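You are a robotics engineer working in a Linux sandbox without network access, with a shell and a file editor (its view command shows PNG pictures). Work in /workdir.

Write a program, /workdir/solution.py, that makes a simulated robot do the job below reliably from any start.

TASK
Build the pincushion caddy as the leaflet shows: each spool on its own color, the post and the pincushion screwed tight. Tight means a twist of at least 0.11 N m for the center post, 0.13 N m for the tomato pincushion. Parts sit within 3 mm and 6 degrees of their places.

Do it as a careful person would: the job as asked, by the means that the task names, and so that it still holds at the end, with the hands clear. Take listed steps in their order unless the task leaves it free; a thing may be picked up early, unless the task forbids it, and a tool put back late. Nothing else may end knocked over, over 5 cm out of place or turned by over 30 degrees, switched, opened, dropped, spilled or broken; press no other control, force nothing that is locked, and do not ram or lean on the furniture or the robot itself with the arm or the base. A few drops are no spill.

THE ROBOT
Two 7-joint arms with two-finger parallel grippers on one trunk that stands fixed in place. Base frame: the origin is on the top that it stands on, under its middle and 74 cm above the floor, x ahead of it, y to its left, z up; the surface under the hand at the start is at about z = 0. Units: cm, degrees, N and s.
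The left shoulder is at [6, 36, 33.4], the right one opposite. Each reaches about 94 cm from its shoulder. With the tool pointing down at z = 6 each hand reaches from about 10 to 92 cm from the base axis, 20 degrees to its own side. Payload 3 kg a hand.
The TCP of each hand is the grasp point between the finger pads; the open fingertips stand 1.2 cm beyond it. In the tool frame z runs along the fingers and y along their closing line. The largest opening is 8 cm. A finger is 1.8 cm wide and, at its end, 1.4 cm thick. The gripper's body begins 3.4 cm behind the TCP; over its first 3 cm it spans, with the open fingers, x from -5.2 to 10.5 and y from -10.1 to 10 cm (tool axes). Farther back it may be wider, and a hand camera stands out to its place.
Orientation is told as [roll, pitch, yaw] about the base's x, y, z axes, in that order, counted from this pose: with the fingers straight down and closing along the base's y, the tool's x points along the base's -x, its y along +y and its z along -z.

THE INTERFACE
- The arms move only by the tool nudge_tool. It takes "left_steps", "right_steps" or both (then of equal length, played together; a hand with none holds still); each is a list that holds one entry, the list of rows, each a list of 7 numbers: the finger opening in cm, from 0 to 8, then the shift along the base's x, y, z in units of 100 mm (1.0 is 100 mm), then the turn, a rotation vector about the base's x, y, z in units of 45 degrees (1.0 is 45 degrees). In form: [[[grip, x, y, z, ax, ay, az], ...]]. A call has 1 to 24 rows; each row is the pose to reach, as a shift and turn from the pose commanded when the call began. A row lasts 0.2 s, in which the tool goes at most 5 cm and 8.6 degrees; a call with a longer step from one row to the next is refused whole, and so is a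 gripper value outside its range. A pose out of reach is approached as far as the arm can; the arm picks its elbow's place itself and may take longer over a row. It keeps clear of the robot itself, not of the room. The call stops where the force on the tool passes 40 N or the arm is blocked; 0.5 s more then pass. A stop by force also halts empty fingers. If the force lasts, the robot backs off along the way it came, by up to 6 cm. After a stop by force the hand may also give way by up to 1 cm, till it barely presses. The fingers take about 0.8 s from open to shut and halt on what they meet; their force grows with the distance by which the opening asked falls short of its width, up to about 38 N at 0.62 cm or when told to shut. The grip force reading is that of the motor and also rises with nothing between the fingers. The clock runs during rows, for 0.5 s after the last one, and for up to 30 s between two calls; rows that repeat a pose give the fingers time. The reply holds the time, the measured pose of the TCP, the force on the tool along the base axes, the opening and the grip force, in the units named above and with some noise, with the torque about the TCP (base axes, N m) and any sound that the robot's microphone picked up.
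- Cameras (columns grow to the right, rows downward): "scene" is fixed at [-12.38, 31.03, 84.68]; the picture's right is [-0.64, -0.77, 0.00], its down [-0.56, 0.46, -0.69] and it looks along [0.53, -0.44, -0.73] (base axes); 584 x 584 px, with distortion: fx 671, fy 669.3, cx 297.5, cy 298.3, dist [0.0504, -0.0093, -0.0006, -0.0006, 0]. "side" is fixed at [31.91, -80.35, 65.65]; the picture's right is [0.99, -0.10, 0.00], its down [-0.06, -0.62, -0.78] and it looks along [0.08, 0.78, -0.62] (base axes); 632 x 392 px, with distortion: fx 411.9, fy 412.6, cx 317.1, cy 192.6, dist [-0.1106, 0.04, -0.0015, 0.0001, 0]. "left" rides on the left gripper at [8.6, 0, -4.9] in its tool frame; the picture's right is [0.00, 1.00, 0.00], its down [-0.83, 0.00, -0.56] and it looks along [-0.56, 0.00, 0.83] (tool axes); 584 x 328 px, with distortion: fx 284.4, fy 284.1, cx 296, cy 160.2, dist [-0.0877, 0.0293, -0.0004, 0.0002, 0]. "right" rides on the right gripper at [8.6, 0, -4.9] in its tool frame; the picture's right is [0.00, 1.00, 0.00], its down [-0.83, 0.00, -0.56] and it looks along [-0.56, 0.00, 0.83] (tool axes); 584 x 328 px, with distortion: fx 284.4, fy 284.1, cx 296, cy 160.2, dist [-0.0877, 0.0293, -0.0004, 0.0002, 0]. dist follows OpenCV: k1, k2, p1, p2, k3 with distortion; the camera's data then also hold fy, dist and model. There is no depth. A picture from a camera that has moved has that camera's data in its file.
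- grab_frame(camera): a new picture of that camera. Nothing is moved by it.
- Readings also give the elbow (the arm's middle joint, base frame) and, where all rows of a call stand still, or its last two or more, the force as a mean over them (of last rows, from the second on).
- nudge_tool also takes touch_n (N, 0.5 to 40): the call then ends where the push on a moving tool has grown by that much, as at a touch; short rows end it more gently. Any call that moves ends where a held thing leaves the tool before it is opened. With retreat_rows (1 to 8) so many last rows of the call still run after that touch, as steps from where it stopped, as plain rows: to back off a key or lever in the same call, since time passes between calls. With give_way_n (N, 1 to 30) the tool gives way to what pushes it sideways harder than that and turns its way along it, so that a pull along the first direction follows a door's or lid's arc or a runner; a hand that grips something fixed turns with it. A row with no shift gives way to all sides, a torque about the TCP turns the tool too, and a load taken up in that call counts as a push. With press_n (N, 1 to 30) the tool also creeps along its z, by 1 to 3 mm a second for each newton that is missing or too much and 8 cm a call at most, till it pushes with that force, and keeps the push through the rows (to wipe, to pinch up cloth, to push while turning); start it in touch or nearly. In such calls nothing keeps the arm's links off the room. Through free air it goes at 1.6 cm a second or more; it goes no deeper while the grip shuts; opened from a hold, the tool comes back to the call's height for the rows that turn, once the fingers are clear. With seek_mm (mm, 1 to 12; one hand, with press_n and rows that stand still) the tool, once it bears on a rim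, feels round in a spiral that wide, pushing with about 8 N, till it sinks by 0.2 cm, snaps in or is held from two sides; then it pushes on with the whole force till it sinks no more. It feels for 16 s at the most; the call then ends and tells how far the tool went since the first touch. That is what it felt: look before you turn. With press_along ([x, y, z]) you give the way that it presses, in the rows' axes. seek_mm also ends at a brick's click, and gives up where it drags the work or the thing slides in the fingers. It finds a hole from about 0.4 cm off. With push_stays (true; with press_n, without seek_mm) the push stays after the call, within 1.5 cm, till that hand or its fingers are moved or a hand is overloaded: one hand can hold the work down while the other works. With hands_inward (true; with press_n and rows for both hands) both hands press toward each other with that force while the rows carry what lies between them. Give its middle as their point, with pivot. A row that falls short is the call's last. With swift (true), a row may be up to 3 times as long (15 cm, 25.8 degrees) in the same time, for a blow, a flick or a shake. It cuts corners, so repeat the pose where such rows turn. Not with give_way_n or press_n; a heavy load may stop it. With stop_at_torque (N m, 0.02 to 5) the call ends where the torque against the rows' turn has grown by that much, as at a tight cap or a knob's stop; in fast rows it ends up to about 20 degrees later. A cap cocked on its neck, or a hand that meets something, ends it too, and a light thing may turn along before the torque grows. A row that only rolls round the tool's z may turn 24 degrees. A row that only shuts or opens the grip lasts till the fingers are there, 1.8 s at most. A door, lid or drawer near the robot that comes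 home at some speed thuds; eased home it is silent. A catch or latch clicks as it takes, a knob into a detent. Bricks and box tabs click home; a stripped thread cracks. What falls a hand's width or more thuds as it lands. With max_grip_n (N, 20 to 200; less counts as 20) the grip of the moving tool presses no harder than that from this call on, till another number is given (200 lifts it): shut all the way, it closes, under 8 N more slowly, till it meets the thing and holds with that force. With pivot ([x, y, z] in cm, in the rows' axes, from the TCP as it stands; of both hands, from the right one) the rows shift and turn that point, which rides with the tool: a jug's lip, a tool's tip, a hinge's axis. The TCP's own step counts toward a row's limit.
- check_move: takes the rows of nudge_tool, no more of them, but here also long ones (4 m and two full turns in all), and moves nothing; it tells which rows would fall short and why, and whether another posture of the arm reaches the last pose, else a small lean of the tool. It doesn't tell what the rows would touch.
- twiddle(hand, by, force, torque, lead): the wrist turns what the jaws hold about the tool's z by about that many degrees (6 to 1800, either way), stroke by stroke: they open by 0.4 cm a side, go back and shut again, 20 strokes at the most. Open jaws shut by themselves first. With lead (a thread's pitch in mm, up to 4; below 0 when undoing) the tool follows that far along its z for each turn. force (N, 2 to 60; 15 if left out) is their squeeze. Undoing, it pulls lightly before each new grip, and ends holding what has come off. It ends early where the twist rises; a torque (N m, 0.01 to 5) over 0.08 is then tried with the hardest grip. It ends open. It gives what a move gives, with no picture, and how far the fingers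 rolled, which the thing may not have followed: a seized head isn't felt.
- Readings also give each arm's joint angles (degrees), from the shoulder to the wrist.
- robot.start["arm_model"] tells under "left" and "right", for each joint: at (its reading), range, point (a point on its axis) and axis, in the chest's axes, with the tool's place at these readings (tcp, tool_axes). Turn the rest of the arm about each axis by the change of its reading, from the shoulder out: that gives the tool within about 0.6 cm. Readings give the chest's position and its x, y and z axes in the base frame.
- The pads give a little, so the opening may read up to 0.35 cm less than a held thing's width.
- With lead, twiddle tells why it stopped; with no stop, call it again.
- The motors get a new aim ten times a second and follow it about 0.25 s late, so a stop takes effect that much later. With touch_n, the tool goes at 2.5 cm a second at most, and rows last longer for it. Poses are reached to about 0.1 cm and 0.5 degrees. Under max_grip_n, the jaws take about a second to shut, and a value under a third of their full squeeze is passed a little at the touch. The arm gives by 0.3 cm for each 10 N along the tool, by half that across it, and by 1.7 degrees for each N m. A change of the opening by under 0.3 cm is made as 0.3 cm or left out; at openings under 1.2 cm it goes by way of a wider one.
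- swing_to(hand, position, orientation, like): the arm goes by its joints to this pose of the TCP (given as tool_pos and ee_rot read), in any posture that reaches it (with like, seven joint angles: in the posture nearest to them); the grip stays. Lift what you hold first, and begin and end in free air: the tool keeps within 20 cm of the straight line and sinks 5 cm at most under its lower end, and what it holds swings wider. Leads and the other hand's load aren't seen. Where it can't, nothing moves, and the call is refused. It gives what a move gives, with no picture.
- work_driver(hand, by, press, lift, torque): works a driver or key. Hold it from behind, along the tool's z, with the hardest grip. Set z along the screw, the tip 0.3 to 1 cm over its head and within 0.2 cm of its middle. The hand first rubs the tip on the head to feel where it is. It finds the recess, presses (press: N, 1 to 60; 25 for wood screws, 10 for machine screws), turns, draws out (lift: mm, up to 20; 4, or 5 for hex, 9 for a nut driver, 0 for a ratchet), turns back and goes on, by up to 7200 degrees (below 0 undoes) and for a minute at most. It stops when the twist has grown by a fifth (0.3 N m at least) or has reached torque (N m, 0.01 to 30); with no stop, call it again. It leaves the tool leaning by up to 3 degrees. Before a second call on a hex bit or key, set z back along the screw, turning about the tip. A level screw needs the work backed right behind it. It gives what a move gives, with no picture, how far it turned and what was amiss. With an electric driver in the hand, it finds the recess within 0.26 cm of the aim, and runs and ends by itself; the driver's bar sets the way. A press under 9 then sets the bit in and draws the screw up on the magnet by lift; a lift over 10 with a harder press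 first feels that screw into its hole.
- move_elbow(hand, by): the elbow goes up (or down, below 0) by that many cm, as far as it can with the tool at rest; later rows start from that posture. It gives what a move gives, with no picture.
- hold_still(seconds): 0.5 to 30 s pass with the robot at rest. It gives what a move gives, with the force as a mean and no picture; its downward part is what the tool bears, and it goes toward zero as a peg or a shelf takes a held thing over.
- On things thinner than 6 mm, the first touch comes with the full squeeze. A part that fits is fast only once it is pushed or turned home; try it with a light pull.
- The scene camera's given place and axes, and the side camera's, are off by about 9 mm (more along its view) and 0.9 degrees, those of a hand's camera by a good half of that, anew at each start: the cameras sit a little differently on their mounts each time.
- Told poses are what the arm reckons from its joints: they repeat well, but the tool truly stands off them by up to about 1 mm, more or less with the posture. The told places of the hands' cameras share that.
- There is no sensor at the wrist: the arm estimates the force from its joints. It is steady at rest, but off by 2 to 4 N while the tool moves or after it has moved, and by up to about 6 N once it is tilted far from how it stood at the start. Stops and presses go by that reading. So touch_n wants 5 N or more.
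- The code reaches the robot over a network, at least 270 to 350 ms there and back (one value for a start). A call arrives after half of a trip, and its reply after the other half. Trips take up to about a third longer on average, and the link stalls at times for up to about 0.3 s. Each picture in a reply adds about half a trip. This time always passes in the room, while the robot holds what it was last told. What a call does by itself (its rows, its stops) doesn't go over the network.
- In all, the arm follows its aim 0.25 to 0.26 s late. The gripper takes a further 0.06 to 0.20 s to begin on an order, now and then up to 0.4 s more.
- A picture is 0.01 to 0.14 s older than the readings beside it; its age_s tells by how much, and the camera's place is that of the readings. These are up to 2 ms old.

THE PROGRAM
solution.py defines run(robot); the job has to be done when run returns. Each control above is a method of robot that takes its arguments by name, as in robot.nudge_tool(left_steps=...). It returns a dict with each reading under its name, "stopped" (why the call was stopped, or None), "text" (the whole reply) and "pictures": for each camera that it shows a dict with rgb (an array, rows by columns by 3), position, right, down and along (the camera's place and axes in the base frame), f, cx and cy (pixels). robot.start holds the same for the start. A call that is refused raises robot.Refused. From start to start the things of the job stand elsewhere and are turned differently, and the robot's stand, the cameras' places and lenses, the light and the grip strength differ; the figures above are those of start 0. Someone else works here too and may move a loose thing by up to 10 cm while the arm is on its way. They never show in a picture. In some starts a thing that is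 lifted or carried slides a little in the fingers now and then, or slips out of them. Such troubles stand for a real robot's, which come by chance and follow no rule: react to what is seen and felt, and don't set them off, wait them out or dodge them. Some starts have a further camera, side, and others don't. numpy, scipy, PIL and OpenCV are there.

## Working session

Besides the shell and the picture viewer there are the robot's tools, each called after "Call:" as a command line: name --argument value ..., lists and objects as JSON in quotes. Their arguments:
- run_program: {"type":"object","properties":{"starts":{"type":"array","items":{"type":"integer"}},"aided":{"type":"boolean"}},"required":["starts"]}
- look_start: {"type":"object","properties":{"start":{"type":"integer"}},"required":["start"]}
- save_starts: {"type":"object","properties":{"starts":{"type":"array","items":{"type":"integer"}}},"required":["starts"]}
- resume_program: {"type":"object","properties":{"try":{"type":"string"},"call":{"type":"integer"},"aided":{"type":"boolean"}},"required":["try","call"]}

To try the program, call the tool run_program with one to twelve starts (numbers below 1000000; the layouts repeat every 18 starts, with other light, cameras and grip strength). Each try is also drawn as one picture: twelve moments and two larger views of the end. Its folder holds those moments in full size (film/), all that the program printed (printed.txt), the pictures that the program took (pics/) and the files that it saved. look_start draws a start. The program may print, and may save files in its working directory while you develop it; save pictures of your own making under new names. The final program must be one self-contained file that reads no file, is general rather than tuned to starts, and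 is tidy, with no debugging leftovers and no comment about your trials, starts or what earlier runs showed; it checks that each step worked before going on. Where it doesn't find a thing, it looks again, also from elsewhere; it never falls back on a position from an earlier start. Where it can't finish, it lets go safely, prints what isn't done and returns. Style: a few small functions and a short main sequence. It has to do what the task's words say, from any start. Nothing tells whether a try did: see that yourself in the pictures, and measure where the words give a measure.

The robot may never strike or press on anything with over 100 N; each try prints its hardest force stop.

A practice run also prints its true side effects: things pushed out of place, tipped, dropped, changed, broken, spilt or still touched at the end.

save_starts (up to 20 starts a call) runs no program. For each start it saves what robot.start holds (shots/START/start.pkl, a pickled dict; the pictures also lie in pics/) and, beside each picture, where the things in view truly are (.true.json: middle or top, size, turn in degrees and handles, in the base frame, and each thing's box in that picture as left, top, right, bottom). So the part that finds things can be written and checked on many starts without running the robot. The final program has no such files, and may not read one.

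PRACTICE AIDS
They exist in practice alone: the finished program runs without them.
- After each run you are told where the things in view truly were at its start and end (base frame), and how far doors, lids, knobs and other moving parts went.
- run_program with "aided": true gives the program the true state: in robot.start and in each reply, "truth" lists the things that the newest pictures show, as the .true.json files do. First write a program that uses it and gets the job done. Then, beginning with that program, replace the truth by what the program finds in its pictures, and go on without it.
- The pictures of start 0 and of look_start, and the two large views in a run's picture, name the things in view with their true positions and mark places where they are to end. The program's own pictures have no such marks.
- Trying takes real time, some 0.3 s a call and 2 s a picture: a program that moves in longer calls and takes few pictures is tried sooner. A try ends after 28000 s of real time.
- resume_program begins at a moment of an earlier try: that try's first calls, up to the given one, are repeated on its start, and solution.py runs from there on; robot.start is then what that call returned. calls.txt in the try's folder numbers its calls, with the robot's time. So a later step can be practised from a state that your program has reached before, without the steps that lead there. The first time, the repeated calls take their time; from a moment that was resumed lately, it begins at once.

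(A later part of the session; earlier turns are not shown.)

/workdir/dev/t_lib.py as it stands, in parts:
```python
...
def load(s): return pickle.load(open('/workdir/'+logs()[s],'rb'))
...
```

```bash
cd /workdir && cat dev/50_bench.py
```

```text
# ---------------------------------------------------------------- knowing where things are

FLAT = np.array([1, 1, 1e-4, 1e-4, 1e-4, 0.2])
SURE = 1.3
OVER_PARTS = [(frame(), (200, 200, 7.5))]
UNSEEN = [(frame((40, 0, 0)), (28, 60, 28)), (frame((70, 0, 0)), (10, 200, 200))]


def find_standing(name, shape, around, within, views):
    """The frame of a large thing that stands on the table somewhere around a place."""
    poses = frame(around) @ screw_step(RANDOM.uniform(-1, 1, (2000, 6)) * (within, within, 0, 0, 0, np.pi / 4))
    evidence = [view.evidence * view.usable for view in views]
    T = search(shape, poses, views, evidence, 2 * FLAT)
    if colour_share(shape, T, views, evidence) < 0.1:
        raise Setback(f"the {name} isn't in sight")
    return refine(shape, T, views, FLAT, reaches=(10, 6, 4, 2))[0]


class Bench:
    """The arms, and what their cameras have shown of the work place."""

    def __init__(self, robot):
        self.robot, readings = robot, dict(robot.start)
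        self.arms = left, right = [Arm(robot, side, readings) for side in ("left", "right")]
        left.other, right.other = right, left
        self.arm, self.parts, self.setbacks = left, caddy_parts(), 0
        self.base, self.leaflet, self.boards = None, None, []

    def placed(self, without=None):
        """The shapes and frames of the parts."""
        return [(part.shape, self.base @ part.seat if part.done else part.T)
                for part in self.parts if part.T is not None and part is not without]

    def solids(self, without=None):
        if self.leaflet is None:
            return UNSEEN
        things = [(BASE, self.base), (LEAFLET, self.leaflet), *[(BOARD, T) for T in self.boards], *self.placed(without)]
        return [(T @ at, half) for shape, T in things for at, half in shape.solids]

    def travel(self, arm, posture, without=None):
        """Parks the other arm and swings this one to the posture."""
        solids = self.solids(without) + OVER_PARTS
        if norm(arm.other.tool[:3, 3] - arm.other.chain(PARKED[None])[0][0, :3, 3]) > 3:
            arm.other.swing(PARKED, solids)
        self.arm = arm
        arm.swing(posture, solids)

    def look(self):
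        arm = self.arm
        arm.call("hold_still", seconds=0.5)
        view = View(self.robot.grab_frame(camera=arm.side)["pictures"][arm.side], arm.tool, arm.mount,
                    arm.read("gripper_width"))
        view.judge(np.median(view.colours, (0, 1)) - (*PAINTS["table"][0], -0.2) if arm.white is None else arm.white)
        return view

    def overlook(self, arm, target, away, lean=10):
        """A view of the target from above in a list, which is empty if the arm can't get there."""
        cameras = [[frame(target, yaw, -lean) @ along_z(away) @ frame(yaw=90, roll=180)] for yaw in (0, -15, 15)]
        postures, costs = arm.postures(cameras @ inv(arm.mount), self.solids() + OVER_PARTS, 0)
        for k in costs.argsort()[:np.isfinite(costs).sum()]:
            with contextlib.suppress(NoWay):
                self.travel(arm, postures[k])
                return [self.look()]
        return []

    def sweep(self, arm):
        """Views of the base and the boards."""
        side = 1 if arm.side == "left" else -1
        arm.fingers(0)
        return [view for y in (-12, 5, 22) for view in self.overlook(arm, self.base[:3, 3] + (-3, side * y, -1.7), 40)]

    def circle(self, arm):
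        """Close views of the base from all round."""
        paths = np.array([[frame(self.base[:3, 3] + (x, y, 12), yaw + roll) @ DOWN for roll in (0, 80, 160, 240)]
                          for yaw in range(0, 360, 30) for x, y in ((0, 0), (3, -3), (3, 3))])
        postures, costs = arm.postures(paths, self.solids() + OVER_PARTS, 0)
        best = (costs + np.tile((0, 0.4, 0.4), 12)).argmin()
        if np.isinf(costs[best]):
            raise Setback(f"the {arm.side} hand can't get over the base")
        self.travel(arm, postures[best])
        views = []
        for tool in paths[best]:
            arm.go(tool)
            views.append(self.look())
        return views

    def calibrate(self, arm):
        """Finds how the arm's camera sits on its hand and what its white is; gives the far views."""
        aside = RANDOM.uniform(-6, 6) * self.setbacks
        first = self.overlook(arm, (30, aside, 0), 50, 15) + self.overlook(arm, (40, aside, 0), 50)
        self.base = find_standing("base", BASE, (28, aside, 1.7), 18, first)
        self.leaflet = find_standing("leaflet", LEAFLET, self.base[:3, 3] + (30, 0, 11.6), 14, first)
        far, near = first + self.sweep(arm), self.circle(arm)
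        for views, reaches in ((far, (12, 8, 4)), (far + near, (16, 12, 8, 5, 3, 2, 1.5))):
            for view in views:
                view.mount = far[0].mount
            self.base, fit = refine(BASE, self.base, views, FLAT, (), (0.1,) * 3 + (0.003,) * 3, reaches)
        if fit < 0.75:
            raise Setback(f"the {arm.side} camera's pictures of the base don't agree")
        cream = apply(self.base, [frame((0, 0, 0), yaw)[:3, 0] * r for yaw in (0, 90, 180, 270) for r in (2, 3, 4, 5)])
        arm.mount = far[0].mount
        arm.white = np.median(np.vstack([view.sample(view.colours, view.project(cream)) for view in near]), 0)
        for view in far + near:
            view.judge(arm.white)
        self.match_discs(near)
        return far

    def match_discs(self, views):
        """Gives each spool the pin whose disc has its colour."""
        ring = [frame(yaw=yaw)[:3, 0] * 1.2 for yaw in range(0, 360, 30)]
        votes = [[sum(view.sample(view.evidence[PAINT[thread]], view.project(apply(self.base @ pin, ring))).sum()
                      for view in views) for pin in PINS] for thread in THREADS]
        pins = dict(zip(THREADS, linear_sum_assignment(votes, maximize=True)[1]))
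        for part in self.parts:
            if part.paint in pins:
                part.seat = PINS[pins[part.paint]] @ along_z(part.seat[2, 3])

    def map_out(self, views):
        """Finds the leaflet, the boards and the parts."""
        self.leaflet = find_standing("leaflet", LEAFLET, self.leaflet[:3, 3], 8, views)
        self.boards = [find_standing("board", BOARD, self.base[:3, 3] + (0, y, -0.7), 12, views) for y in (-20, 20)]
        for part in self.parts[::-1]:
            self.find(part, views, True)

    def follow_base(self, views):
        """Fits the base anew where it has been."""
        others = [(T @ at, half) for shape, T in self.placed() for at, half in shape.solids]
        T, fit = refine(BASE, self.base, views, FLAT + (0, 0, 0.05, 0, 0, 0), others, reaches=(6, 3, 2, 1.5))
        if fit < 0.6:
            raise Setback("the base isn't where it was")
        self.base = T

    def fit(self, part, views, spread, hiding=(), anywhere=False):
        """The part's frame or None. It is refined from where the part was and, unless that suits the
        views very well, from where a search puts it."""
        leaflet = [(LEAFLET, self.leaflet)] if anywhere else []
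        discs = [(DISC, self.base @ pin) for pin in PINS if anywhere and part.paint in THREADS]
        evidence = [unexplained(view, part.paint, leaflet + discs, [*leaflet, *hiding]) for view in views]
        best, least = None, 0.0
        for T in [None] if part.T is None else [part.T, None]:
            if T is None:
                starts = guesses(part, views, evidence, self.base @ part.seat) if anywhere else part.T[None]
                T = search(part.shape, starts, views, evidence, spread)
            T, fit = refine(part.shape, T, views, spread * part.freedom, self.solids(part))
            share = colour_share(part.shape, T, views, evidence)
            if share > 0.2 and fit > 0.3 and fit + share / 2 > least:
                best, least = T, fit + share / 2 + 0.08
            if least > SURE:
                break
        return best

    def find(self, part, views, anywhere=False):
        """Looks for a part that isn't held. One that stands is set upright, on its pin or stud if it is on."""
        spread = np.array([0.5, 0.5, 0.5, 0.25, 0.25, 0.25]) * (1.5 if anywhere else 1)
        T = self.fit(part, views, spread, self.placed(part), anywhere)
        if T is not None:
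            T = part.like(T, np.eye(4) if part.T is None else part.T)
            if abs(T[2, 2]) > np.cos(np.radians(part.doubt)):
                T = aligned(T, UP * np.sign(T[2, 2]))
                T = refine(part.shape, T, views, part.freedom * (0.5, 0.5, 0.5, 1e-4, 1e-4, 0.2), self.solids(part))[0]
        part.T = T
        if self.height_over_seat(part) < part.entry + 0.5:
            self.follow_base(views)
            part.T[:2, 3] = (self.base @ part.seat)[:2, 3]
            part.T = refine(part.shape, part.T, views, (1e-4, 1e-4, 0.5, 1e-4, 1e-4, 1e-4), self.solids(part))[0]

    def height_over_seat(self, part):
        """Infinite unless the part stands upright over its seat."""
        if part.T is None or abs(part.T[2, 2]) < 0.999:
            return np.inf
        off = part.T[:3, 3] - (self.base @ part.seat)[:3, 3]
        return off[2] if norm(off[:2]) < 0.45 and off[2] > -0.7 else np.inf

    def survey(self, wanted):
        """Looks everything over, and farther round until the wanted part shows."""
        views = self.sweep(self.arm)
        try:
            self.follow_base(views)
        except Setback:
            T = find_standing("base", BASE, self.base[:3, 3], 12, views)
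            self.base = max((T @ frame(yaw=yaw) for yaw in (0, 90, 180, 270)), key=lambda T: T[:3, 0] @ self.base[:3, 0])
            self.follow_base(views)
        for part in self.parts[::-1]:
            if not part.done:
                self.find(part, views, True)
        for x, y in ((45, 20), (15, 20), (30, 50), (30, -50), (15, -20), (45, -20)):
            if wanted.T is not None:
                return
            arm = self.arms[int(y < 0)]
            arm.fingers(0)
            views = self.overlook(arm, (x, y, 0), 45, 0) + self.overlook(arm, (x, y * 0.7, 0), 50, 15)
            if views:
                self.find(wanted, views, True)
        if wanted.T is None:
            raise Setback(f"the {wanted.name} is nowhere in sight")
```

```bash
cd /workdir && cat dev/60_work.py dev/90_debug.py; cat dev/p.sh
```

```text
# ---------------------------------------------------------------- handling the parts

HIGH, NEAR, FAR = 16.0, 3.5, 10.0
THREAD_PITCH = 0.125
LIGHT_GRIP, HARD_GRIP = 20, 200


def opening_for(width):
    return min(8.0, 1.15 * width + 0.9)


def lifted(tool):
    return raised(tool, max(HIGH - tool[2, 3], 0))


def way_in(tool):
    """The frames by which the hand comes to grasp, and lifts."""
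    return [lifted(tool @ along_z(-FAR)), tool @ along_z(-NEAR), tool, lifted(tool)]


def way_out(tool):
    return way_in(tool)[::-1]


def way_round(tool):
    return way_in(tool)[:3] + [tool @ frame(yaw=45), tool @ frame(yaw=90)]


def best_of(bench, arm, frames, grip, way, solids):
    """Of the frames of a part, the one at which the arm has most room: its cost, it, and the first posture."""
    width, hold = grip
    frames = frames[(frames @ hold)[:, 2, 2] < -0.3]
    paths = np.array([way(T @ hold) for T in frames]).reshape(len(frames), len(way(hold)), 4, 4)
    gap = clearance(hand_spheres(paths, opening_for(width)), solids).min(1)
    cost = 2 * np.exp(-np.maximum(gap, 0) / 0.5) + 3 * np.abs(paths[:, 2, 2, 1])
    cost += RANDOM.random(len(cost)) * 0.5 * bench.setbacks
    few = [k for k in (cost + RANDOM.random(len(cost))).argsort() if gap[k] > 0][:30]
    if not few:
        return np.inf, None, None
    postures, strain = arm.postures(paths[few], solids, opening_for(width), 6)
    best = (cost[few] + strain).argmin()
    return cost[few][best] + strain[best], frames[few][best], postures[best]


def free_spots(bench, part, tilt):
    """Frames for the part on the most open places of the boards."""
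    grid = [(x, y, 0) for x in range(-9, 10, 2) for y in range(-6, 7, 2)]
    spots = np.vstack([apply(T, grid) for T in bench.boards])
    solids = [(T, half) for T, half in bench.solids(part) if T[2, 3] > 0.8]
    gap = np.min([distance(spots + UP, T, half) for T, half in solids], 0)
    liking = np.minimum(gap, 7) - 0.1 * norm(spots - bench.base[:3, 3], axis=1) + RANDOM.random(len(spots))
    lowest = apply(frame(pitch=tilt), part.shape.skin[:, :3])[:, 2].min()
    return np.array([frame(spots[k] - lowest * UP, yaw, tilt) for k in liking.argsort()[::-1][:8] if gap[k] > 3.5
                     for yaw in range(0, 360, 30)]).reshape(-1, 4, 4)


def plan(bench, part, grips, goals):
    """The best arm and grip to take the part to one of the goals, or None."""
    options = []
    for (rank, grip), arm in itertools.product(enumerate(grips), bench.arms):
        cost, start, posture = best_of(bench, arm, part.T @ part.symmetries, grip, way_in, bench.solids(part))
        if np.isfinite(cost):
            more, goal, goal_posture = best_of(bench, arm, goals, grip, way_out, bench.solids(part))
            options.append((cost + more + 0.4 * rank + 0.3 * (arm is not bench.arm),
                            arm, grip, start, posture, goal, goal_posture))
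    return min((option for option in options if np.isfinite(option[0])), key=lambda option: option[0], default=None)


def approach(bench, arm, part, grip, posture):
    """Brings the open fingers round the part, looking at it twice on the way."""
    width, hold = grip
    arm.fingers(opening_for(width))
    bench.travel(arm, posture)
    for stage in (1, 2):
        before = part.T
        bench.find(part, [bench.look()])
        if part.T is None or norm((part.T - before)[:3, 3]) > 1.5 or part.T[:3, 2] @ before[:3, 2] < 0.9:
            raise Setback(f"the {part.name} isn't where it was")
        if arm.go(way_in(part.T @ hold)[stage], touch_n=10) > 0.4:
            raise Setback(f"the hand can't get to the {part.name}")


def shut_on(arm, part, width, force):
    if abs(arm.fingers(0, max_grip_n=force) - width) > 0.5:
        arm.fingers(opening_for(width))
        raise Setback(f"the fingers missed the {part.name}")


def check_hold(bench, part):
    """Looks how the part sits in the fingers, where it can only slide along the pads; gives the view."""
    arm, view = bench.arm, bench.look()
    if arm.read("gripper_width") < 1:
        arm.load, part.T = None, None
        raise Setback(f"the {part.name} slipped out")
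    between = copy.copy(view)
    between.usable = view.inside
    part.T, closing = arm.tool @ arm.holding, np.abs(arm.holding[1, :3])
    T = bench.fit(part, [between], np.r_[0.52 - 0.5 * closing, 0.005 + 0.2 * closing])
    if T is None:
        raise Setback(f"the {part.name} doesn't sit well in the fingers")
    part.T, arm.holding = T, inv(arm.tool) @ T
    return view


def pick(bench, arm, part, grip, posture):
    approach(bench, arm, part, grip, posture)
    shut_on(arm, part, grip[0], LIGHT_GRIP)
    arm.holding = inv(grip[1])
    arm.load = (*arm.holding[:3, 3], norm(part.shape.skin[:, :3], axis=1).max())
    arm.go(lifted(arm.tool))


def let_go(arm):
    """Opens the fingers and draws the hand back and up."""
    if arm.grip == 0 and arm.read("gripper_width") > 1:
        arm.fingers(opening_for(arm.read("gripper_width")))
    arm.load = None
    if arm.tool[2, 3] < HIGH - 1:
        for tool in way_in(arm.tool)[1::-1]:
            arm.go(tool, touch_n=15)


def lower(bench, part, goal, height):
    """Takes the held part down to the height over the goal, or to a touch; gives how far over it it stays."""
    arm = bench.arm
    tool = raised(goal, height) @ inv(arm.holding)
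    for _ in range(3):
        if arm.go(tool, 0.12, touch_n=7) < 0.3:
            break
    return arm.tool[2, 3] - tool[2, 3]


def set_down(bench, part, goal):
    arm = bench.arm
    check_hold(bench, part)
    arm.go(raised(goal, 1.0) @ inv(arm.holding), touch_n=10)
    lower(bench, part, goal, -0.15)


def set_on(bench, part, goal):
    """Lines the held part up over its pin or stud and slips it on."""
    arm, on_base = bench.arm, inv(bench.base) @ goal
    for _ in range(3):
        for _ in range(4):
            bench.follow_base([check_hold(bench, part)])
            goal = bench.base @ on_base
            if clearance(hand_spheres(goal @ inv(arm.holding), arm.read("gripper_width")), bench.solids(part)) < 0:
                raise Setback(f"the {part.name} has slid too far in the fingers")
            over = raised(goal, part.entry + 0.7) @ inv(arm.holding)
            off = norm((over - arm.tool)[:3, 3])
            arm.go(over, touch_n=10)
            if off < 0.25:
                break
        if lower(bench, part, goal, max(part.entry - 0.9, part.rest) - 0.15) < 0.4:
            if part.rest or lower(bench, part, goal, -0.15) < 0.4:
                return
        arm.go(over)
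    raise Setback(f"the {part.name} doesn't go on")


def carry(bench, part, option, put):
    """Takes the part to its goal; if it can't be put there, it goes back to where it was."""
    _, arm, grip, part.T, posture, goal, goal_posture = option
    pick(bench, arm, part, grip, posture)
    origin, origin_posture = part.T, arm.joints
    try:
        check_hold(bench, part)
        bench.travel(arm, goal_posture, part)
        put(bench, part, goal)
    except Setback:
        arm.go(lifted(arm.tool))
        if arm.load is not None:
            bench.travel(arm, origin_posture, part)
            lower(bench, part, origin, 1.0)
            lower(bench, part, origin, -0.15)
        raise
    part.T = arm.tool @ arm.holding
    let_go(arm)
    bench.find(part, [bench.look()])


def set_aside(bench, part):
    """Stands the part up on a free spot, or else lays it where it can be stood up; tells whether there was a way."""
    option = plan(bench, part, part.grips, free_spots(bench, part, 0))
    if option is None:
        spots = [best_of(bench, arm, free_spots(bench, part, 90), part.grips[1], way_in, bench.solids(part))[1]
                 for arm in bench.arms * 4]
        option = plan(bench, part, part.grips, np.reshape([T for T in spots if T is not None], (-1, 4, 4)))
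    if option is not None:
        carry(bench, part, option, set_down)
    return option is not None


def advance(bench, part):
    """One move that gets the part onto its seat, or nearer to that."""
    if abs(part.T[2, 2]) > 0.98:
        upright = [grip for grip in part.grips if grip[1][2, 2] < -0.99]
        seats = bench.base @ part.seat @ part.symmetries
        option = plan(bench, part, upright, seats[seats[:, 2, 2] > 0])
        if option:
            return carry(bench, part, option, set_on)
    others = [other for other in bench.parts if other is not part and not other.done and other.T is not None]
    in_the_way = sorted(others, key=lambda other: norm((other.T - part.T)[:3, 3]))[:1]
    if not any(set_aside(bench, thing) for thing in [part] + in_the_way):
        raise Setback(f"there is no way to take hold of the {part.name}")


def stroke(arm, part, angle, **limit):
    """Turns the part to the right and lets go; gives the twist that it took, infinite after a stop."""
    width = part.grips[0][0]
    shut_on(arm, part, width, HARD_GRIP)
    before = arm.tool
    turns = np.linspace(0, angle, int(angle / 6) + 2)[1:]
    stopped = arm.nudge([(0, 0, -THREAD_PITCH * turn / 360, 0, 0, -turn) for turn in turns], **limit)["stopped"]
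    loaded = arm.read("ft_torque")[2]
    arm.fingers(width + 1.1)
    twist = loaded - arm.read("ft_torque")[2]
    back = Rotation.from_matrix((before @ inv(arm.tool))[:3, :3]).as_rotvec(degrees=True)[2]
    arm.nudge([(0, 0, 0, 0, 0, turn) for turn in np.linspace(0, back, int(abs(back) / 20) + 2)[1:]])
    return np.inf if stopped else twist


def tighten(arm, part):
    """Runs the part down in long strokes and, once it resists, draws it up in short ones; gives the twist."""
    for _ in range(45):
        twists = [stroke(arm, part, 90, stop_at_torque=0.25)]
        while twists[-1] > 0.4 * part.twist and len(twists) < 8:
            twists.append(stroke(arm, part, 8))
            if len(twists) > 2 and part.twist <= np.mean(twists[-2:]) < np.inf:
                return np.mean(twists[-2:])
    raise Setback(f"the {part.name} doesn't get tight")


def screw_down(bench, part):
    grip = part.grips[0]
    _, part.T, posture, arm = min(
        [(*best_of(bench, arm, part.T @ part.symmetries, grip, way_round, bench.solids(part)), arm) for arm in bench.arms],
        key=lambda option: option[0] + (option[3] is not bench.arm))
    if posture is None:
        raise Setback(f"no hand can turn the {part.name}")
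    approach(bench, arm, part, grip, posture)
    twist = tighten(arm, part)
    let_go(arm)
    bench.find(part, [bench.look()])
    if bench.height_over_seat(part) > 0.25:
        raise Setback(f"the {part.name} isn't screwed home")
    print(f"The {part.name} is tight at {twist:.2f} N m.")


def install(bench, part):
    for _ in range(5):
        if part.T is None or bench.setbacks and not _:
            bench.survey(part)
        if bench.height_over_seat(part) < part.rest + 0.3:
            if part.twist:
                screw_down(bench, part)
            part.done = True
            return
        advance(bench, part)
    raise Setback(f"the {part.name} doesn't get to its place")


def persist(bench, step, *arguments):
    """Tries a step until it works, with the hands drawn back after each setback."""
    for bench.setbacks in range(8):
        try:
            return step(bench, *arguments)
        except Setback as setback:
            print(f"Setback: {setback}.")
            withdraw(bench.arm)
    raise Setback("too many setbacks")


def withdraw(arm):
    """Sets down what the hand still holds, right where it is, and draws the hand back."""
    if arm.load is not None and arm.read("gripper_width") > 1:
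        arm.go(raised(arm.tool, 1.5 - arm.tool[2, 3]), 0.3, touch_n=7)
    let_go(arm)


def get_ready(bench, arm):
    if bench.leaflet is None:
        for each in bench.arms:
            each.grip = 0.0
            each.go(raised(each.tool, 42 - each.tool[2, 3]), 3)
            each.go(frame((42 - each.tool[0, 3], 0, 0)) @ each.tool, 3)
    bench.map_out(bench.calibrate(arm))


def run(robot):
    bench = Bench(robot)
    try:
        for arm in bench.arms:
            persist(bench, get_ready, arm)
        for part in bench.parts:
            persist(bench, install, part)
        print("The caddy is built.")
    except Setback as setback:
        print(f"Stopped: {setback}. Not done:", ", ".join(part.name for part in bench.parts if not part.done))
    with contextlib.suppress(Setback):
        bench.arm.swing(PARKED, bench.solids() + OVER_PARTS)


# ---- debugging hooks
import pickle, time, traceback
np.set_printoptions(suppress=True, precision=2, linewidth=190)
LOG = []; STATE = dict(truth=[], n=0)
def p6(T): return f"{T[:3,3].round(2)} tilt {tilt_of(T):.1f}"
def now(): return STATE['bench'].arm.readings['time_s']
_share, _refine = colour_share, refine
def colour_share(*a, **k):
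    r = _share(*a, **k); STATE.setdefault('q', []).append(f"{STATE.get('fit', 0):.2f}/{r:.2f}"); return r
def refine(*a, **k):
    r = _refine(*a, **k); STATE['fit'] = r[1]; return r
def report(self, part, views, before, T, held, parts):
    STATE['n'] += 1; tag = f"  [{STATE['n']} {now():.0f}s] {'held' if held else 'find' if len(views) == 1 else 'map'} {part.name[:6]}"
    R = T if T is not None else before; t = None
    if R is not None and len(views) == 1:
        key = part.name.split()[-1]; tr = [t for t in STATE['truth'] if key in t['name']]
        t = min(tr, key=lambda t: norm(t['centre'] - R[:3, 3])) if tr else None
    err = f"err {(R[:3,3] - t['centre']) @ views[0].tool[:3,:3]}/{t['tilt']}" if t else ''
    moved = f"moved {(T - before)[:3,3] @ views[0].tool[:3,:3]}" if before is not None and T is not None and len(views) == 1 else ''
    print(tag, 'NONE' if T is None else p6(T), *STATE['q'], err, moved)
    if len(views) == 1 or T is None:
        v = views[-1]
        LOG.append(dict(n=STATE['n'], part=part.name, held=held, pic=v.picture, tool=v.tool, mount=v.mount, opening=v.opening, white=self.arm.white, T=R, before=before, base=self.base, truth=t, leaflet=self.leaflet, parts=parts))
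def snapshot(self): return [(None if p.T is None else p.T.copy(), p.done, p.seat) for p in self.parts]
_fit, _find = Bench.fit, Bench.find
def fit(self, part, views, spread, *a):
    before = part.T; STATE['q'] = []
    T = _fit(self, part, views, spread, *a)
    if spread.min() < 0.1: report(self, part, views, before, T, True, snapshot(self))
    return T
def find(self, part, views, anywhere=False):
    before = part.T; parts = snapshot(self)
    try: _find(self, part, views, anywhere)
    finally: report(self, part, views, before, part.T, False, parts)
Bench.fit, Bench.find = fit, find
_go = Arm.go
def go(self, goal, step=2.0, **k):
    r = _go(self, goal, step, **k)
    if r > 0.35 and step > 1: print(f"     go left {r:.2f} at {self.tool[:3,3]} F {self.read('contact_force')} q {np.degrees(self.joints).round()}", (self.readings['stopped'] or '')[:70])
    return r
Arm.go = go
_vinit = View.__init__
def vinit(self, picture, *a): _vinit(self, picture, *a); self.picture = picture
View.__init__ = vinit
_follow = Bench.follow_base
def follow(self, views):
    b = self.base
    try: _follow(self, views)
    finally:
        if STATE['fit'] < 0.8 or norm((b - self.base)[:3, 3]) > 0.1: print(f"     base {self.base[:3,3]} yaw {np.degrees(np.arctan2(self.base[1,0], self.base[0,0])):.1f} fit {STATE['fit']:.2f}")
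Bench.follow_base = follow
_cal = Bench.calibrate
def cal(self, arm):
    m = arm.mount; r = _cal(self, arm); print(arm.side, 'mount', (inv(m) @ arm.mount)[:3, 3], 'fit', round(STATE['fit'], 2), 'base', self.base[:3, 3], 'leaflet', self.leaflet[:3, 3], len(r)); return r
Bench.calibrate = cal
_binit = Bench.__init__
class Spy:
    def __init__(s, r): s.r = r
    def __getattr__(s, n):
        f = getattr(s.r, n)
        if n != 'grab_frame': return f
        def g(**k):
            r = f(**k); STATE['truth'] = r.get('truth', []); return r
        return g
def binit(self, robot): _binit(self, Spy(robot)); STATE['bench'] = self
Bench.__init__ = binit
_carry = carry
def carry(bench, part, option, put):
    k = [i for i, g in enumerate(part.grips) if g is option[2]][0]
    print(f"carry {part.name} {put.__name__} {option[1].side} grip {k} cost {option[0]:.1f} to {p6(option[5])}"); return _carry(bench, part, option, put)
_lower = lower
def lower(bench, part, goal, height):
    f = bench.arm.read('contact_force'); r = _lower(bench, part, goal, height); print(f"     lower to {height:.2f}: left {r:.2f} dF {bench.arm.read('contact_force') - f}", (bench.arm.readings['stopped'] or '')[:40]); return r
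_stroke = stroke
def stroke(arm, part, angle, **k):
    r = _stroke(arm, part, angle, **k); print(f"{angle}:{r:.2f}", end=' '); return r
_shut = shut_on
def shut_on(arm, part, width, force):
    try: _shut(arm, part, width, force)
    finally:
        if force == LIGHT_GRIP: print('     width', arm.read('gripper_width'), arm.read('grip_force'))
_run = run
def run(robot):
    t0 = time.process_time()
    try: _run(robot)
    except Exception: traceback.print_exc(file=__import__('sys').stdout)
    pickle.dump(LOG, open('log.pkl', 'wb'))
    print('cpu', round(time.process_time() - t0), 'robot', now())
#!/bin/sh
# compact log: drops the survey lines
grep -vE "s\] map .*tilt" /workdir/runs/$1/printed.txt | cut -c1-${2:-200}
```

```bash
cd /workdir && cat dev/exp6.py; python3 - <<'E'
import pickle, numpy as np
np.set_printoptions(precision=1, suppress=True, linewidth=200)
L=pickle.load(open('runs/023_start9/log.pkl','rb'))
for yaw,z,goal,text,gaps in L:
    print(yaw,z,goal, text[:300])
    print(np.array(gaps)[:,0])
E
```

```text
def run(robot):
    np.set_printoptions(suppress=True, precision=1, linewidth=200)
    b = Bench(robot); L, R = b.arms
    for each in b.arms:
        each.grip = 4.3
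        each.go(raised(each.tool, 42 - each.tool[2, 3]), 3); each.go(frame((42 - each.tool[0, 3], 0, 0)) @ each.tool, 3)
    solids = [(frame((60, 0, 0)), (14, 100, 28))] + OVER_PARTS
    L.swing(PARKED, solids); first = True
    for yaw, z in ((0, 12), (90, 12), (180, 12), (45, 12), (135, 12), (225, 12), (-45, 12), (-90, 12), (90, 18), (0, 18)):
        g = frame((32, 14, z), yaw) @ DOWN
        q, c = R.postures(np.array([[g, frame((-8, 8, 0)) @ g]]), [], 4.3, 16)
        if not np.isfinite(c[0]): print(yaw, 'none'); continue
        R.swing(q[0], solids); here = R.tool
        for goal in ((8, 18), (12, 28), (18, 36), (24, 44)):
            d = np.r_[np.subtract(goal, here[:2, 3]), 0]
            ks = np.linspace(0.25, 1, 24)
            r = robot.check_move(right_steps=[[[4.3, *(k * d / 10), 0, 0, 0] for k in ks]])
            if first: print({k: v for k, v in r.items() if k != 'pictures'}); first = False
            qq = R.joints[None]; gaps = []
            for k in ks:
                qq, ok = R.solve((frame(k * d) @ here)[None], qq, 10)
                tool, links = R.links(qq); own = np.vstack([links[0, 4:], hand_spheres(tool[0], 4.3)])
                t2, l2 = L.links(L.joints[None]); other = l2[0]
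                G = cdist(own[:, :3], other[:, :3]) - own[:, 3:] - other[:, 3]
                gaps.append((G.min(), *np.unravel_index(G.argmin(), G.shape), *tool[0, :2, 3], clearance(own[None], STAND)[0]))
            LOGS.append((yaw, z, goal, r['text'], np.array(gaps)))
    import pickle; pickle.dump(LOGS, open('log.pkl', 'wb'))
LOGS = []
0 12 (8, 18) every row is in reach
[9.7 9.  8.4 7.8 7.2 6.6 6.1 5.5 5.  4.5 4.  3.6 3.2 2.8 2.5 2.2 1.9 1.7 1.5 1.4 1.3 1.3 1.3 1.4]
0 12 (12, 28) right hand would fall short: row 13, 14, 15, 16, 17, 18, 19, 20, 21, 22, 23, 24 (row 13: the arm would meet the other arm; short by 1.0 cm and 0.0 degrees; no clear posture reaches the last pose from here)
[ 9.1  8.4  7.6  6.9  6.2  5.5  4.8  4.2  3.5  2.8  2.1  1.3  0.5 -0.2 -0.9 -1.7 -2.4 -3.1 -3.8 -4.5 -5.1 -5.8 -6.4 -6.9]
0 12 (18, 36) right hand would fall short: row 13, 14, 15, 16, 17, 18, 19, 20, 21, 22, 23, 24 (row 13: the arm would meet the other arm; short by 0.7 cm and 0.0 degrees; no clear posture reaches the last pose from here)
[ 7.8  7.1  6.4  5.7  5.   4.3  3.6  2.9  2.2  1.5  0.8  0.1 -0.7 -1.4 -2.1 -2.8 -3.5 -4.2 -4.9 -5.6 -6.3 -7.  -7.6 -8.2]
0 12 (24, 44) right hand would fall short: row 13, 14, 15, 16, 17, 18, 19, 20, 21, 22, 23, 24 (row 13: the arm would meet the other arm; short by 1.0 cm and 0.0 degrees; no clear posture reaches the last pose from here; it does with the tool turned by [30.0, 0.0, 0.0] degrees about the base axes)
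[ 6.5  5.7  4.8  3.9  3.1  2.2  1.3  0.5 -0.4 -1.2 -2.1 -2.9 -3.7 -4.5 -5.3 -6.  -6.6 -7.2 -7.7 -8.1 -8.3 -8.3 -8.5 -8.7]
90 12 (8, 18) every row is in reach
[10.6 10.2  9.8  9.3  8.7  8.2  7.7  7.2  6.7  6.2  5.8  5.4  5.   4.7  4.4  4.1  3.8  3.6  3.4  3.3  3.2  3.1  3.1  2.8]
90 12 (12, 28) right hand would fall short: row 13, 14, 15, 16, 17, 18, 19, 20, 21, 22, 23, 24 (row 13: the arm would meet the other arm; short by 1.0 cm and 0.0 degrees; no clear posture reaches the last pose from here)
[ 9.   8.4  7.7  7.1  6.4  5.8  5.2  4.4  3.6  2.9  2.1  1.3  0.6 -0.2 -0.9 -1.6 -2.4 -3.1 -3.8 -4.4 -5.1 -5.7 -6.3 -6.8]
90 12 (18, 36) right hand would fall short: row 12, 13, 14, 15, 16, 17, 18, 19, 20, 21, 22, 23, 24 (row 12: the arm would meet the other arm; short by 0.3 cm and 0.0 degrees; no clear posture reaches the last pose from here)
[ 8.4  7.6  6.8  6.1  5.3  4.6  3.9  3.2  2.5  1.9  1.2  0.6  0.  -0.5 -1.  -1.6 -2.3 -3.1 -3.8 -4.5 -5.3 -6.  -6.7 -7.4]
90 12 (24, 44) right hand would fall short: row 13, 14, 15, 16, 17, 18, 19, 20, 21, 22, 23, 24 (row 13: the arm would meet the other arm; short by 1.0 cm and 0.0 degrees; no clear posture reaches the last pose from here)
[ 8.   7.2  6.3  5.5  4.6  3.7  2.8  1.9  1.1  0.2 -0.7 -1.6 -2.4 -3.2 -4.1 -4.9 -5.6 -6.3 -6.9 -7.4 -7.8 -8.1 -8.4 -9.1]
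180 12 (8, 18) every row is in reach
[9.6 9.  8.4 7.8 7.2 6.6 6.  5.5 5.  4.5 4.  3.6 3.2 2.8 2.5 2.2 1.9 1.7 1.5 1.4 1.3 1.3 1.3 1.4]
180 12 (12, 28) right hand would fall short: row 13, 14, 15, 16, 17, 18, 19, 20, 21, 22, 23, 24 (row 13: the arm would meet the other arm; short by 1.0 cm and 0.0 degrees; no clear posture reaches the last pose from here)
[ 9.   8.3  7.6  6.9  6.2  5.5  4.8  4.1  3.4  2.8  2.   1.3  0.5 -0.2 -1.  -1.7 -2.4 -3.1 -3.8 -4.5 -5.2 -5.8 -6.4 -6.9]
180 12 (18, 36) right hand would fall short: row 13, 14, 15, 16, 17, 18, 19, 20, 21, 22, 23, 24 (row 13: the arm would meet the other arm; short by 0.9 cm and 0.0 degrees; no clear posture reaches the last pose from here; it does with the tool turned by [21.0, 21.0, 0.0] degrees about the base axes)
[ 9.4  8.8  8.   7.2  6.4  5.6  4.9  4.1  3.4  2.6  1.9  1.2  0.5 -0.2 -0.8 -1.5 -2.1 -2.8 -3.5 -4.3 -5.1 -5.8 -6.5 -7.3]
180 12 (24, 44) right hand would fall short: row 13, 14, 15, 16, 17, 18, 19, 20, 21, 22, 23, 24 (row 13: the arm would meet the other arm; short by 1.0 cm and 0.0 degrees; no clear posture reaches the last pose from here; it does with the tool turned by [30.0, 0.0, 0.0] degrees about the base axes)
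[ 8.5  7.6  6.7  5.8  5.   4.1  3.2  2.3  1.4  0.5 -0.4 -1.3 -2.1 -3.  -3.8 -4.6 -5.4 -6.1 -6.8 -7.3 -7.8 -8.  -8.5 -8.9]
45 12 (8, 18) every row is in reach
[8.1 7.6 7.1 6.6 6.2 5.7 5.3 5.  4.6 4.3 4.1 3.8 3.6 3.5 3.4 3.3 3.3 3.3 3.3 3.2 3.1 3.1 3.  2.8]
45 12 (12, 28) right hand would fall short: row 13, 14, 15, 16, 17, 18, 19, 20, 21, 22, 23, 24 (row 13: the arm would meet the other arm; short by 1.0 cm and 0.0 degrees; no clear posture reaches the last pose from here)
[ 7.   6.3  5.6  5.   4.3  3.6  3.   2.3  1.7  1.1  0.6  0.  -0.5 -0.9 -1.4 -1.7 -2.3 -3.  -3.7 -4.4 -5.1 -5.7 -6.3 -6.8]
45 12 (18, 36) right hand would fall short: row 12, 13, 14, 15, 16, 17, 18, 19, 20, 21, 22, 23, 24 (row 12: the arm would meet the other arm; short by 0.5 cm and 0.0 degrees; no clear posture reaches the last pose from here)
[ 6.9  6.2  5.5  4.9  4.2  3.6  3.   2.4  1.9  1.3  0.9  0.4  0.  -0.3 -1.  -1.7 -2.4 -3.2 -3.9 -4.7 -5.4 -6.1 -6.8 -7.5]
45 12 (24, 44) right hand would fall short: row 13, 14, 15, 16, 17, 18, 19, 20, 21, 22, 23, 24 (row 13: the arm would meet the other arm; short by 1.0 cm and 0.0 degrees; no clear posture reaches the last pose from here)
[ 7.2  6.6  6.   5.3  4.4  3.5  2.7  1.8  0.9  0.  -0.8 -1.7 -2.5 -3.4 -4.2 -4.9 -5.7 -6.3 -7.  -7.5 -7.8 -8.  -8.4 -8.8]
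135 12 (8, 18) every row is in reach
[11.  10.4  9.8  9.2  8.7  8.2  7.6  7.2  6.7  6.2  5.8  5.4  5.   4.6  4.3  4.   3.8  3.6  3.4  3.2  3.1  2.8  2.6  2.4]
135 12 (12, 28) right hand would fall short: row 13, 14, 15, 16, 17, 18, 19, 20, 21, 22, 23, 24 (row 13: the arm would meet the other arm; short by 1.1 cm and 0.0 degrees; no clear posture reaches the last pose from here)
[ 9.8  9.   8.3  7.5  6.7  5.9  5.1  4.4  3.6  2.8  2.1  1.3  0.6 -0.2 -0.9 -1.7 -2.4 -3.1 -3.8 -4.5 -5.1 -5.8 -6.3 -6.9]
135 12 (18, 36) right hand would fall short: row 13, 14, 15, 16, 17, 18, 19, 20, 21, 22, 23, 24 (row 13: the arm would meet the other arm; short by 0.5 cm and 0.0 degrees; no clear posture reaches the last pose from here)
[ 9.6  8.8  8.   7.3  6.5  5.7  4.9  4.2  3.4  2.7  2.   1.3  0.6 -0.1 -0.8 -1.4 -2.  -2.5 -3.1 -3.8 -4.5 -5.3 -6.1 -6.9]
135 12 (24, 44) right hand would fall short: row 13, 14, 15, 16, 17, 18, 19, 20, 21, 22, 23, 24 (row 13: the arm would meet the other arm; short by 1.0 cm and 0.0 degrees; no clear posture reaches the last pose from here)
[ 9.4  8.5  7.6  6.7  5.8  4.9  4.   3.1  2.2  1.3  0.4 -0.5 -1.4 -2.3 -3.1 -4.  -4.8 -5.5 -6.2 -6.9 -7.4 -7.8 -8.4 -8.7]
225 12 (8, 18) every row is in reach
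[8.1 7.5 7.  6.6 6.1 5.7 5.3 4.9 4.6 4.3 4.  3.7 3.6 3.4 3.3 3.2 3.2 3.2 3.3 3.2 3.1 3.  3.  2.7]
225 12 (12, 28) right hand would fall short: row 13, 14, 15, 16, 17, 18, 19, 20, 21, 22, 23, 24 (row 13: the arm would meet the other arm; short by 1.0 cm and 0.0 degrees; no clear posture reaches the last pose from here)
[ 7.   6.3  5.6  4.9  4.2  3.6  2.9  2.3  1.7  1.1  0.5 -0.  -0.5 -1.  -1.4 -1.8 -2.4 -3.1 -3.8 -4.5 -5.1 -5.8 -6.4 -6.9]
225 12 (18, 36) right hand would fall short: row 13, 14, 15, 16, 17, 18, 19, 20, 21, 22, 23, 24 (row 13: the arm would meet the other arm; short by 0.5 cm and 0.0 degrees; no clear posture reaches the last pose from here)
[ 6.9  6.2  5.5  4.8  4.2  3.5  2.9  2.3  1.8  1.3  0.8  0.4 -0.  -0.4 -0.7 -1.4 -2.  -2.5 -3.3 -4.  -4.8 -5.6 -6.3 -7.1]
225 12 (24, 44) right hand would fall short: row 13, 14, 15, 16, 17, 18, 19, 20, 21, 22, 23, 24 (row 13: the arm would meet the other arm; short by 1.0 cm and 0.0 degrees; no clear posture reaches the last pose from here; it does with the tool turned by [30.0, 0.0, 0.0] degrees about the base axes)
[ 7.1  6.5  6.   5.5  5.   4.5  3.6  2.7  1.8  0.9  0.  -0.8 -1.7 -2.6 -3.4 -4.2 -5.  -5.7 -6.4 -7.  -7.5 -7.9 -8.4 -8.7]
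-45 12 (8, 18) every row is in reach
[9.7 9.6 9.3 9.1 8.7 8.2 7.7 7.2 6.7 6.2 5.8 5.4 5.  4.7 4.4 4.1 3.8 3.6 3.4 3.3 3.1 2.9 2.6 2.4]
-45 12 (12, 28) right hand would fall short: row 13, 14, 15, 16, 17, 18, 19, 20, 21, 22, 23, 24 (row 13: the arm would meet the other arm; short by 1.1 cm and 0.0 degrees; no clear posture reaches the last pose from here)
[ 7.4  7.   6.4  5.9  5.3  4.8  4.2  3.7  3.2  2.8  2.1  1.3  0.6 -0.2 -0.9 -1.6 -2.4 -3.1 -3.8 -4.4 -5.1 -5.7 -6.3 -6.8]
-45 12 (18, 36) right hand would fall short: row 8, 9, 10, 11, 12, 13, 14, 15, 16, 17, 18, 19, 20, 21, 22, 23, 24 (row 8: the arm would meet the other arm; short by 0.8 cm and 0.0 degrees; no clear posture reaches the last pose from here)
[ 5.8  5.1  4.4  3.7  2.9  2.1  1.3  0.4 -0.4 -1.2 -2.  -2.8 -3.6 -4.3 -5.1 -5.8 -6.6 -7.2 -7.9 -8.5 -9.  -9.3 -9.6 -9.6]
-45 12 (24, 44) right hand would fall short: row 7, 8, 9, 10, 11, 12, 13, 14, 15, 16, 17, 18, 19, 20, 21, 22, 23, 24 (row 7: the arm would meet the other arm; short by 0.9 cm and 0.0 degrees; no clear posture reaches the last pose from here)
[  4.5   3.6   2.8   1.9   1.1   0.2  -0.8  -1.8  -2.7  -3.6  -4.5  -5.4  -6.2  -7.   -7.8  -8.4  -8.9  -9.2  -9.3  -9.1  -9.5 -10.4 -10.2 -10.2]
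-90 12 (8, 18) every row is in reach
[10.6 10.2  9.8  9.3  8.8  8.2  7.7  7.2  6.7  6.3  5.8  5.4  5.1  4.7  4.4  4.1  3.8  3.6  3.4  3.3  3.2  3.1  3.1  2.8]
-90 12 (12, 28) right hand would fall short: row 13, 14, 15, 16, 17, 18, 19, 20, 21, 22, 23, 24 (row 13: the arm would meet the other arm; short by 1.0 cm and 0.0 degrees; no clear posture reaches the last pose from here)
[ 9.   8.4  7.7  7.1  6.4  5.8  5.2  4.4  3.7  2.9  2.1  1.4  0.6 -0.1 -0.9 -1.6 -2.3 -3.  -3.7 -4.4 -5.1 -5.7 -6.3 -6.8]
-90 12 (18, 36) right hand would fall short: row 13, 14, 15, 16, 17, 18, 19, 20, 21, 22, 23, 24 (row 13: the arm would meet the other arm; short by 0.9 cm and 0.0 degrees; no clear posture reaches the last pose from here)
[ 8.4  7.6  6.8  6.1  5.3  4.6  3.9  3.2  2.5  1.8  1.2  0.6  0.  -0.5 -1.1 -1.5 -2.1 -2.8 -3.6 -4.3 -5.1 -5.8 -6.5 -7.3]
-90 12 (24, 44) right hand would fall short: row 13, 14, 15, 16, 17, 18, 19, 20, 21, 22, 23, 24 (row 13: the arm would meet the other arm; short by 1.0 cm and 0.0 degrees; no clear posture reaches the last pose from here)
[ 8.   7.2  6.5  5.8  4.9  4.   3.2  2.3  1.4  0.5 -0.4 -1.2 -2.1 -3.  -3.8 -4.6 -5.3 -6.1 -6.7 -7.2 -7.7 -8.  -8.3 -8.8]
90 18 (8, 18) every row is in reach
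[9.1 8.7 8.3 7.9 7.5 7.1 6.8 6.5 6.2 6.  5.7 5.3 4.9 4.5 4.2 3.9 3.6 3.4 3.2 2.6 2.  1.4 0.9 0.4]
90 18 (12, 28) right hand would fall short: row 12, 13, 14, 15, 16, 17, 18, 19, 20, 21, 22, 23, 24 (row 12: the arm would meet the other arm; short by 0.4 cm and 0.0 degrees; no clear posture reaches the last pose from here)
[ 7.5  6.7  6.   5.3  4.6  3.9  3.2  2.5  1.9  1.2  0.6 -0.  -0.6 -1.2 -1.7 -2.2 -2.6 -3.3 -4.  -4.7 -5.4 -6.1 -6.7 -7.2]
90 18 (18, 36) right hand would fall short: row 11, 12, 13, 14, 15, 16, 17, 18, 19, 20, 21, 22, 23, 24 (row 11: the arm would meet the other arm; short by 0.7 cm and 0.0 degrees; no clear posture reaches the last pose from here)
[ 6.7  5.9  5.1  4.2  3.4  2.6  1.7  0.9  0.1 -0.7 -1.5 -2.3 -3.1 -3.9 -4.7 -5.4 -6.1 -6.7 -7.3 -7.7 -7.9 -7.9 -7.7 -7.3]
90 18 (24, 44) right hand would fall short: row 14, 15, 16, 17, 18, 19, 20, 21, 22, 23, 24 (row 14: the arm would meet the other arm; short by 1.0 cm and 0.0 degrees; no clear posture reaches the last pose from here)
[ 6.4  5.5  4.7  3.9  3.2  2.4  1.8  1.1  0.5  0.  -0.4 -0.8 -1.3 -2.1 -2.8 -3.4 -4.  -4.6 -5.1 -5.5 -5.8 -5.9 -6.3 -6.6]
0 18 (8, 18) right hand would fall short: row 16, 17, 18, 19, 20, 21, 22, 23, 24 (row 16: the arm would meet the other arm; short by 0.8 cm and 0.0 degrees; no clear posture reaches the last pose from here; it does with the tool turned by [15.0, 0.0, 0.0] degrees about the base axes)
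[ 8.2  7.5  6.9  6.2  5.5  4.9  4.3  3.7  3.1  2.5  2.   1.5  1.   0.5  0.1 -0.3 -0.6 -0.9 -1.1 -1.2 -1.3 -1.4 -1.3 -1.2]
0 18 (12, 28) right hand would fall short: row 12, 13, 14, 15, 16, 17, 18, 19, 20, 21, 22, 23, 24 (row 12: the arm would meet the other arm; short by 0.4 cm and 0.0 degrees; no clear posture reaches the last pose from here)
[ 7.6  6.8  6.   5.2  4.4  3.7  2.9  2.1  1.3  0.5 -0.3 -1.  -1.8 -2.6 -3.3 -4.1 -4.8 -5.6 -6.3 -7.  -7.6 -8.1 -8.5 -8.7]
0 18 (18, 36) right hand would fall short: row 13, 14, 15, 16, 17, 18, 19, 20, 21, 22, 23, 24 (row 13: the arm would meet the other arm; short by 0.9 cm and 0.0 degrees; no clear posture reaches the last pose from here)
[ 8.   7.3  6.6  6.   5.3  4.7  4.   3.4  2.8  2.2  1.6  1.1  0.4 -0.3 -0.9 -1.6 -2.2 -2.7 -3.3 -3.7 -4.3 -4.8 -5.4 -5.8]
0 18 (24, 44) right hand would fall short: row 13, 14, 15, 16, 17, 18, 19, 20, 21, 22, 23, 24 (row 13: the arm would meet the other arm; short by 1.0 cm and 0.0 degrees; no clear posture reaches the last pose from here)
[ 7.6  6.7  5.9  5.1  4.3  3.5  2.7  1.9  1.1  0.3 -0.5 -1.3 -2.  -2.7 -3.4 -4.  -4.6 -5.1 -5.5 -5.8 -6.  -6.1 -6.4 -7.5]
```

```bash
cd /workdir && ls runs/022_start3 runs/022_start9 | head -30; grep -nE "go left|carry|Setback|tight" runs/022_start3/printed.txt | cut -c1-220
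```

```text
runs/022_start3:
calls.txt
film
film.png
log.pkl
pics
printed.txt
solution.py

runs/022_start9:
calls.txt
film
film.png
log.pkl
pics
printed.txt
solution.py
17:carry center post set_on left grip 0 cost 1.6 to [22.   1.   4.9] tilt 0.0
29:The center post is tight at 0.15 N m.
30:carry blue spool set_down right grip 0 cost 1.3 to [22.97 14.48  3.15] tilt 0.0
38:carry purple spool set_down left grip 3 cost 4.0 to [20.94 26.48  3.15] tilt 0.0
46:carry purple spool set_down right grip 0 cost 1.9 to [20.95 20.48  3.15] tilt 0.0
48:     go left 1.05 at [21.83 26.63  9.05] F [ 0.7 -1.2  0.9] q [ 38.  46.  41. 102. -37.  48. -78.] 
49:Setback: the hand can't get to the purple spool.
50:     go left 3.18 at [21.84 26.63  9.37] F [ 0.7 -0.5 -0.6] q [ 38.  45.  42. 102. -36.  48. -78.] 
51:     go left 9.69 at [21.84 26.63  9.36] F [ 0.9 -0.7 -0.7] q [ 38.  45.  42. 102. -36.  48. -78.] 
58:carry purple spool set_down left grip 3 cost 3.8 to [ 13.01 -16.49   3.15] tilt 0.0
66:carry pincushion set_down left grip 1 cost 2.9 to [ 19.01 -18.48   3.09] tilt 0.0
74:carry pincushion set_down left grip 0 cost 2.3 to [ 19.01 -18.48   3.09] tilt 0.0
82:carry pincushion set_down left grip 0 cost 2.0 to [ 19.01 -18.48   3.09] tilt 0.0
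90:carry pincushion set_down left grip 1 cost 2.6 to [ 19.01 -18.48   3.09] tilt 0.0
93:Setback: the pincushion isn't where it was.
100:carry purple spool set_on left grip 0 cost 2.1 to [24.88  3.82  3.85] tilt 0.0
110:carry yellow spool set_on left grip 0 cost 1.1 to [24.8  -1.85  3.85] tilt 0.0
120:carry pink spool set_on left grip 0 cost 1.5 to [19.18 -1.79  3.85] tilt 0.0
127:Setback: the pink spool doesn't sit well in the fingers.
132:carry pink spool set_on left grip 0 cost 1.7 to [19.16 -1.79  3.88] tilt 0.0
139:Setback: the pink spool doesn't sit well in the fingers.
144:carry pink spool set_on right grip 0 cost 1.9 to [19.2  -1.81  3.85] tilt 0.0
154:carry blue spool set_on right grip 0 cost 1.0 to [19.2   3.82  3.86] tilt 0.0
161:Setback: the right arm was stopped: stopped (right hand): the held thing left the tool; the commanded pose is now the measured one.
165:carry blue spool set_on right grip 0 cost 1.4 to [19.22  3.83  3.84] tilt 0.0
175:carry petal plate set_on left grip 1 cost 2.3 to [22.02  0.95  6.59] tilt 0.0
187:carry pincushion set_on left grip 0 cost 1.3 to [22.07  0.98  8.95] tilt 0.0
203:Setback: the pincushion doesn't go on.
205:carry pincushion set_on left grip 0 cost 2.0 to [22.05  0.98  8.97] tilt 0.0
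220:Setback: the pincushion doesn't go on.
222:carry pincushion set_down left grip 2 cost 2.6 to [ 19.01 -16.48   3.09] tilt 0.0
230:carry pincushion set_on left grip 0 cost 1.8 to [22.05  0.97  8.96] tilt 0.0
233:Setback: the pincushion isn't where it was.
235:carry pincushion set_down left grip 1 cost 2.1 to [ 21.02 -24.48   3.1 ] tilt 0.0
243:carry pincushion set_down left grip 1 cost 2.5 to [ 21.   -12.48   3.09] tilt 0.0
251:carry pincushion set_on left grip 0 cost 1.7 to [22.06  0.95  8.98] tilt 0.0
266:Setback: the pincushion doesn't go on.
268:carry pincushion set_on left grip 0 cost 2.2 to [22.05  0.95  8.97] tilt 0.0
278:Setback: the pincushion doesn't sit well in the fingers.
280:carry pincushion set_on left grip 0 cost 2.3 to [22.05  0.96  8.98] tilt 0.0
295:Setback: the pincushion doesn't go on.
297:carry pincushion set_on left grip 0 cost 2.0 to [22.05  0.93  9.  ] tilt 0.0
306:Setback: the pincushion doesn't sit well in the fingers.
308:carry pincushion set_on left grip 0 cost 1.9 to [22.07  0.95  8.95] tilt 0.0
318:Setback: the pincushion doesn't sit well in the fingers.
```

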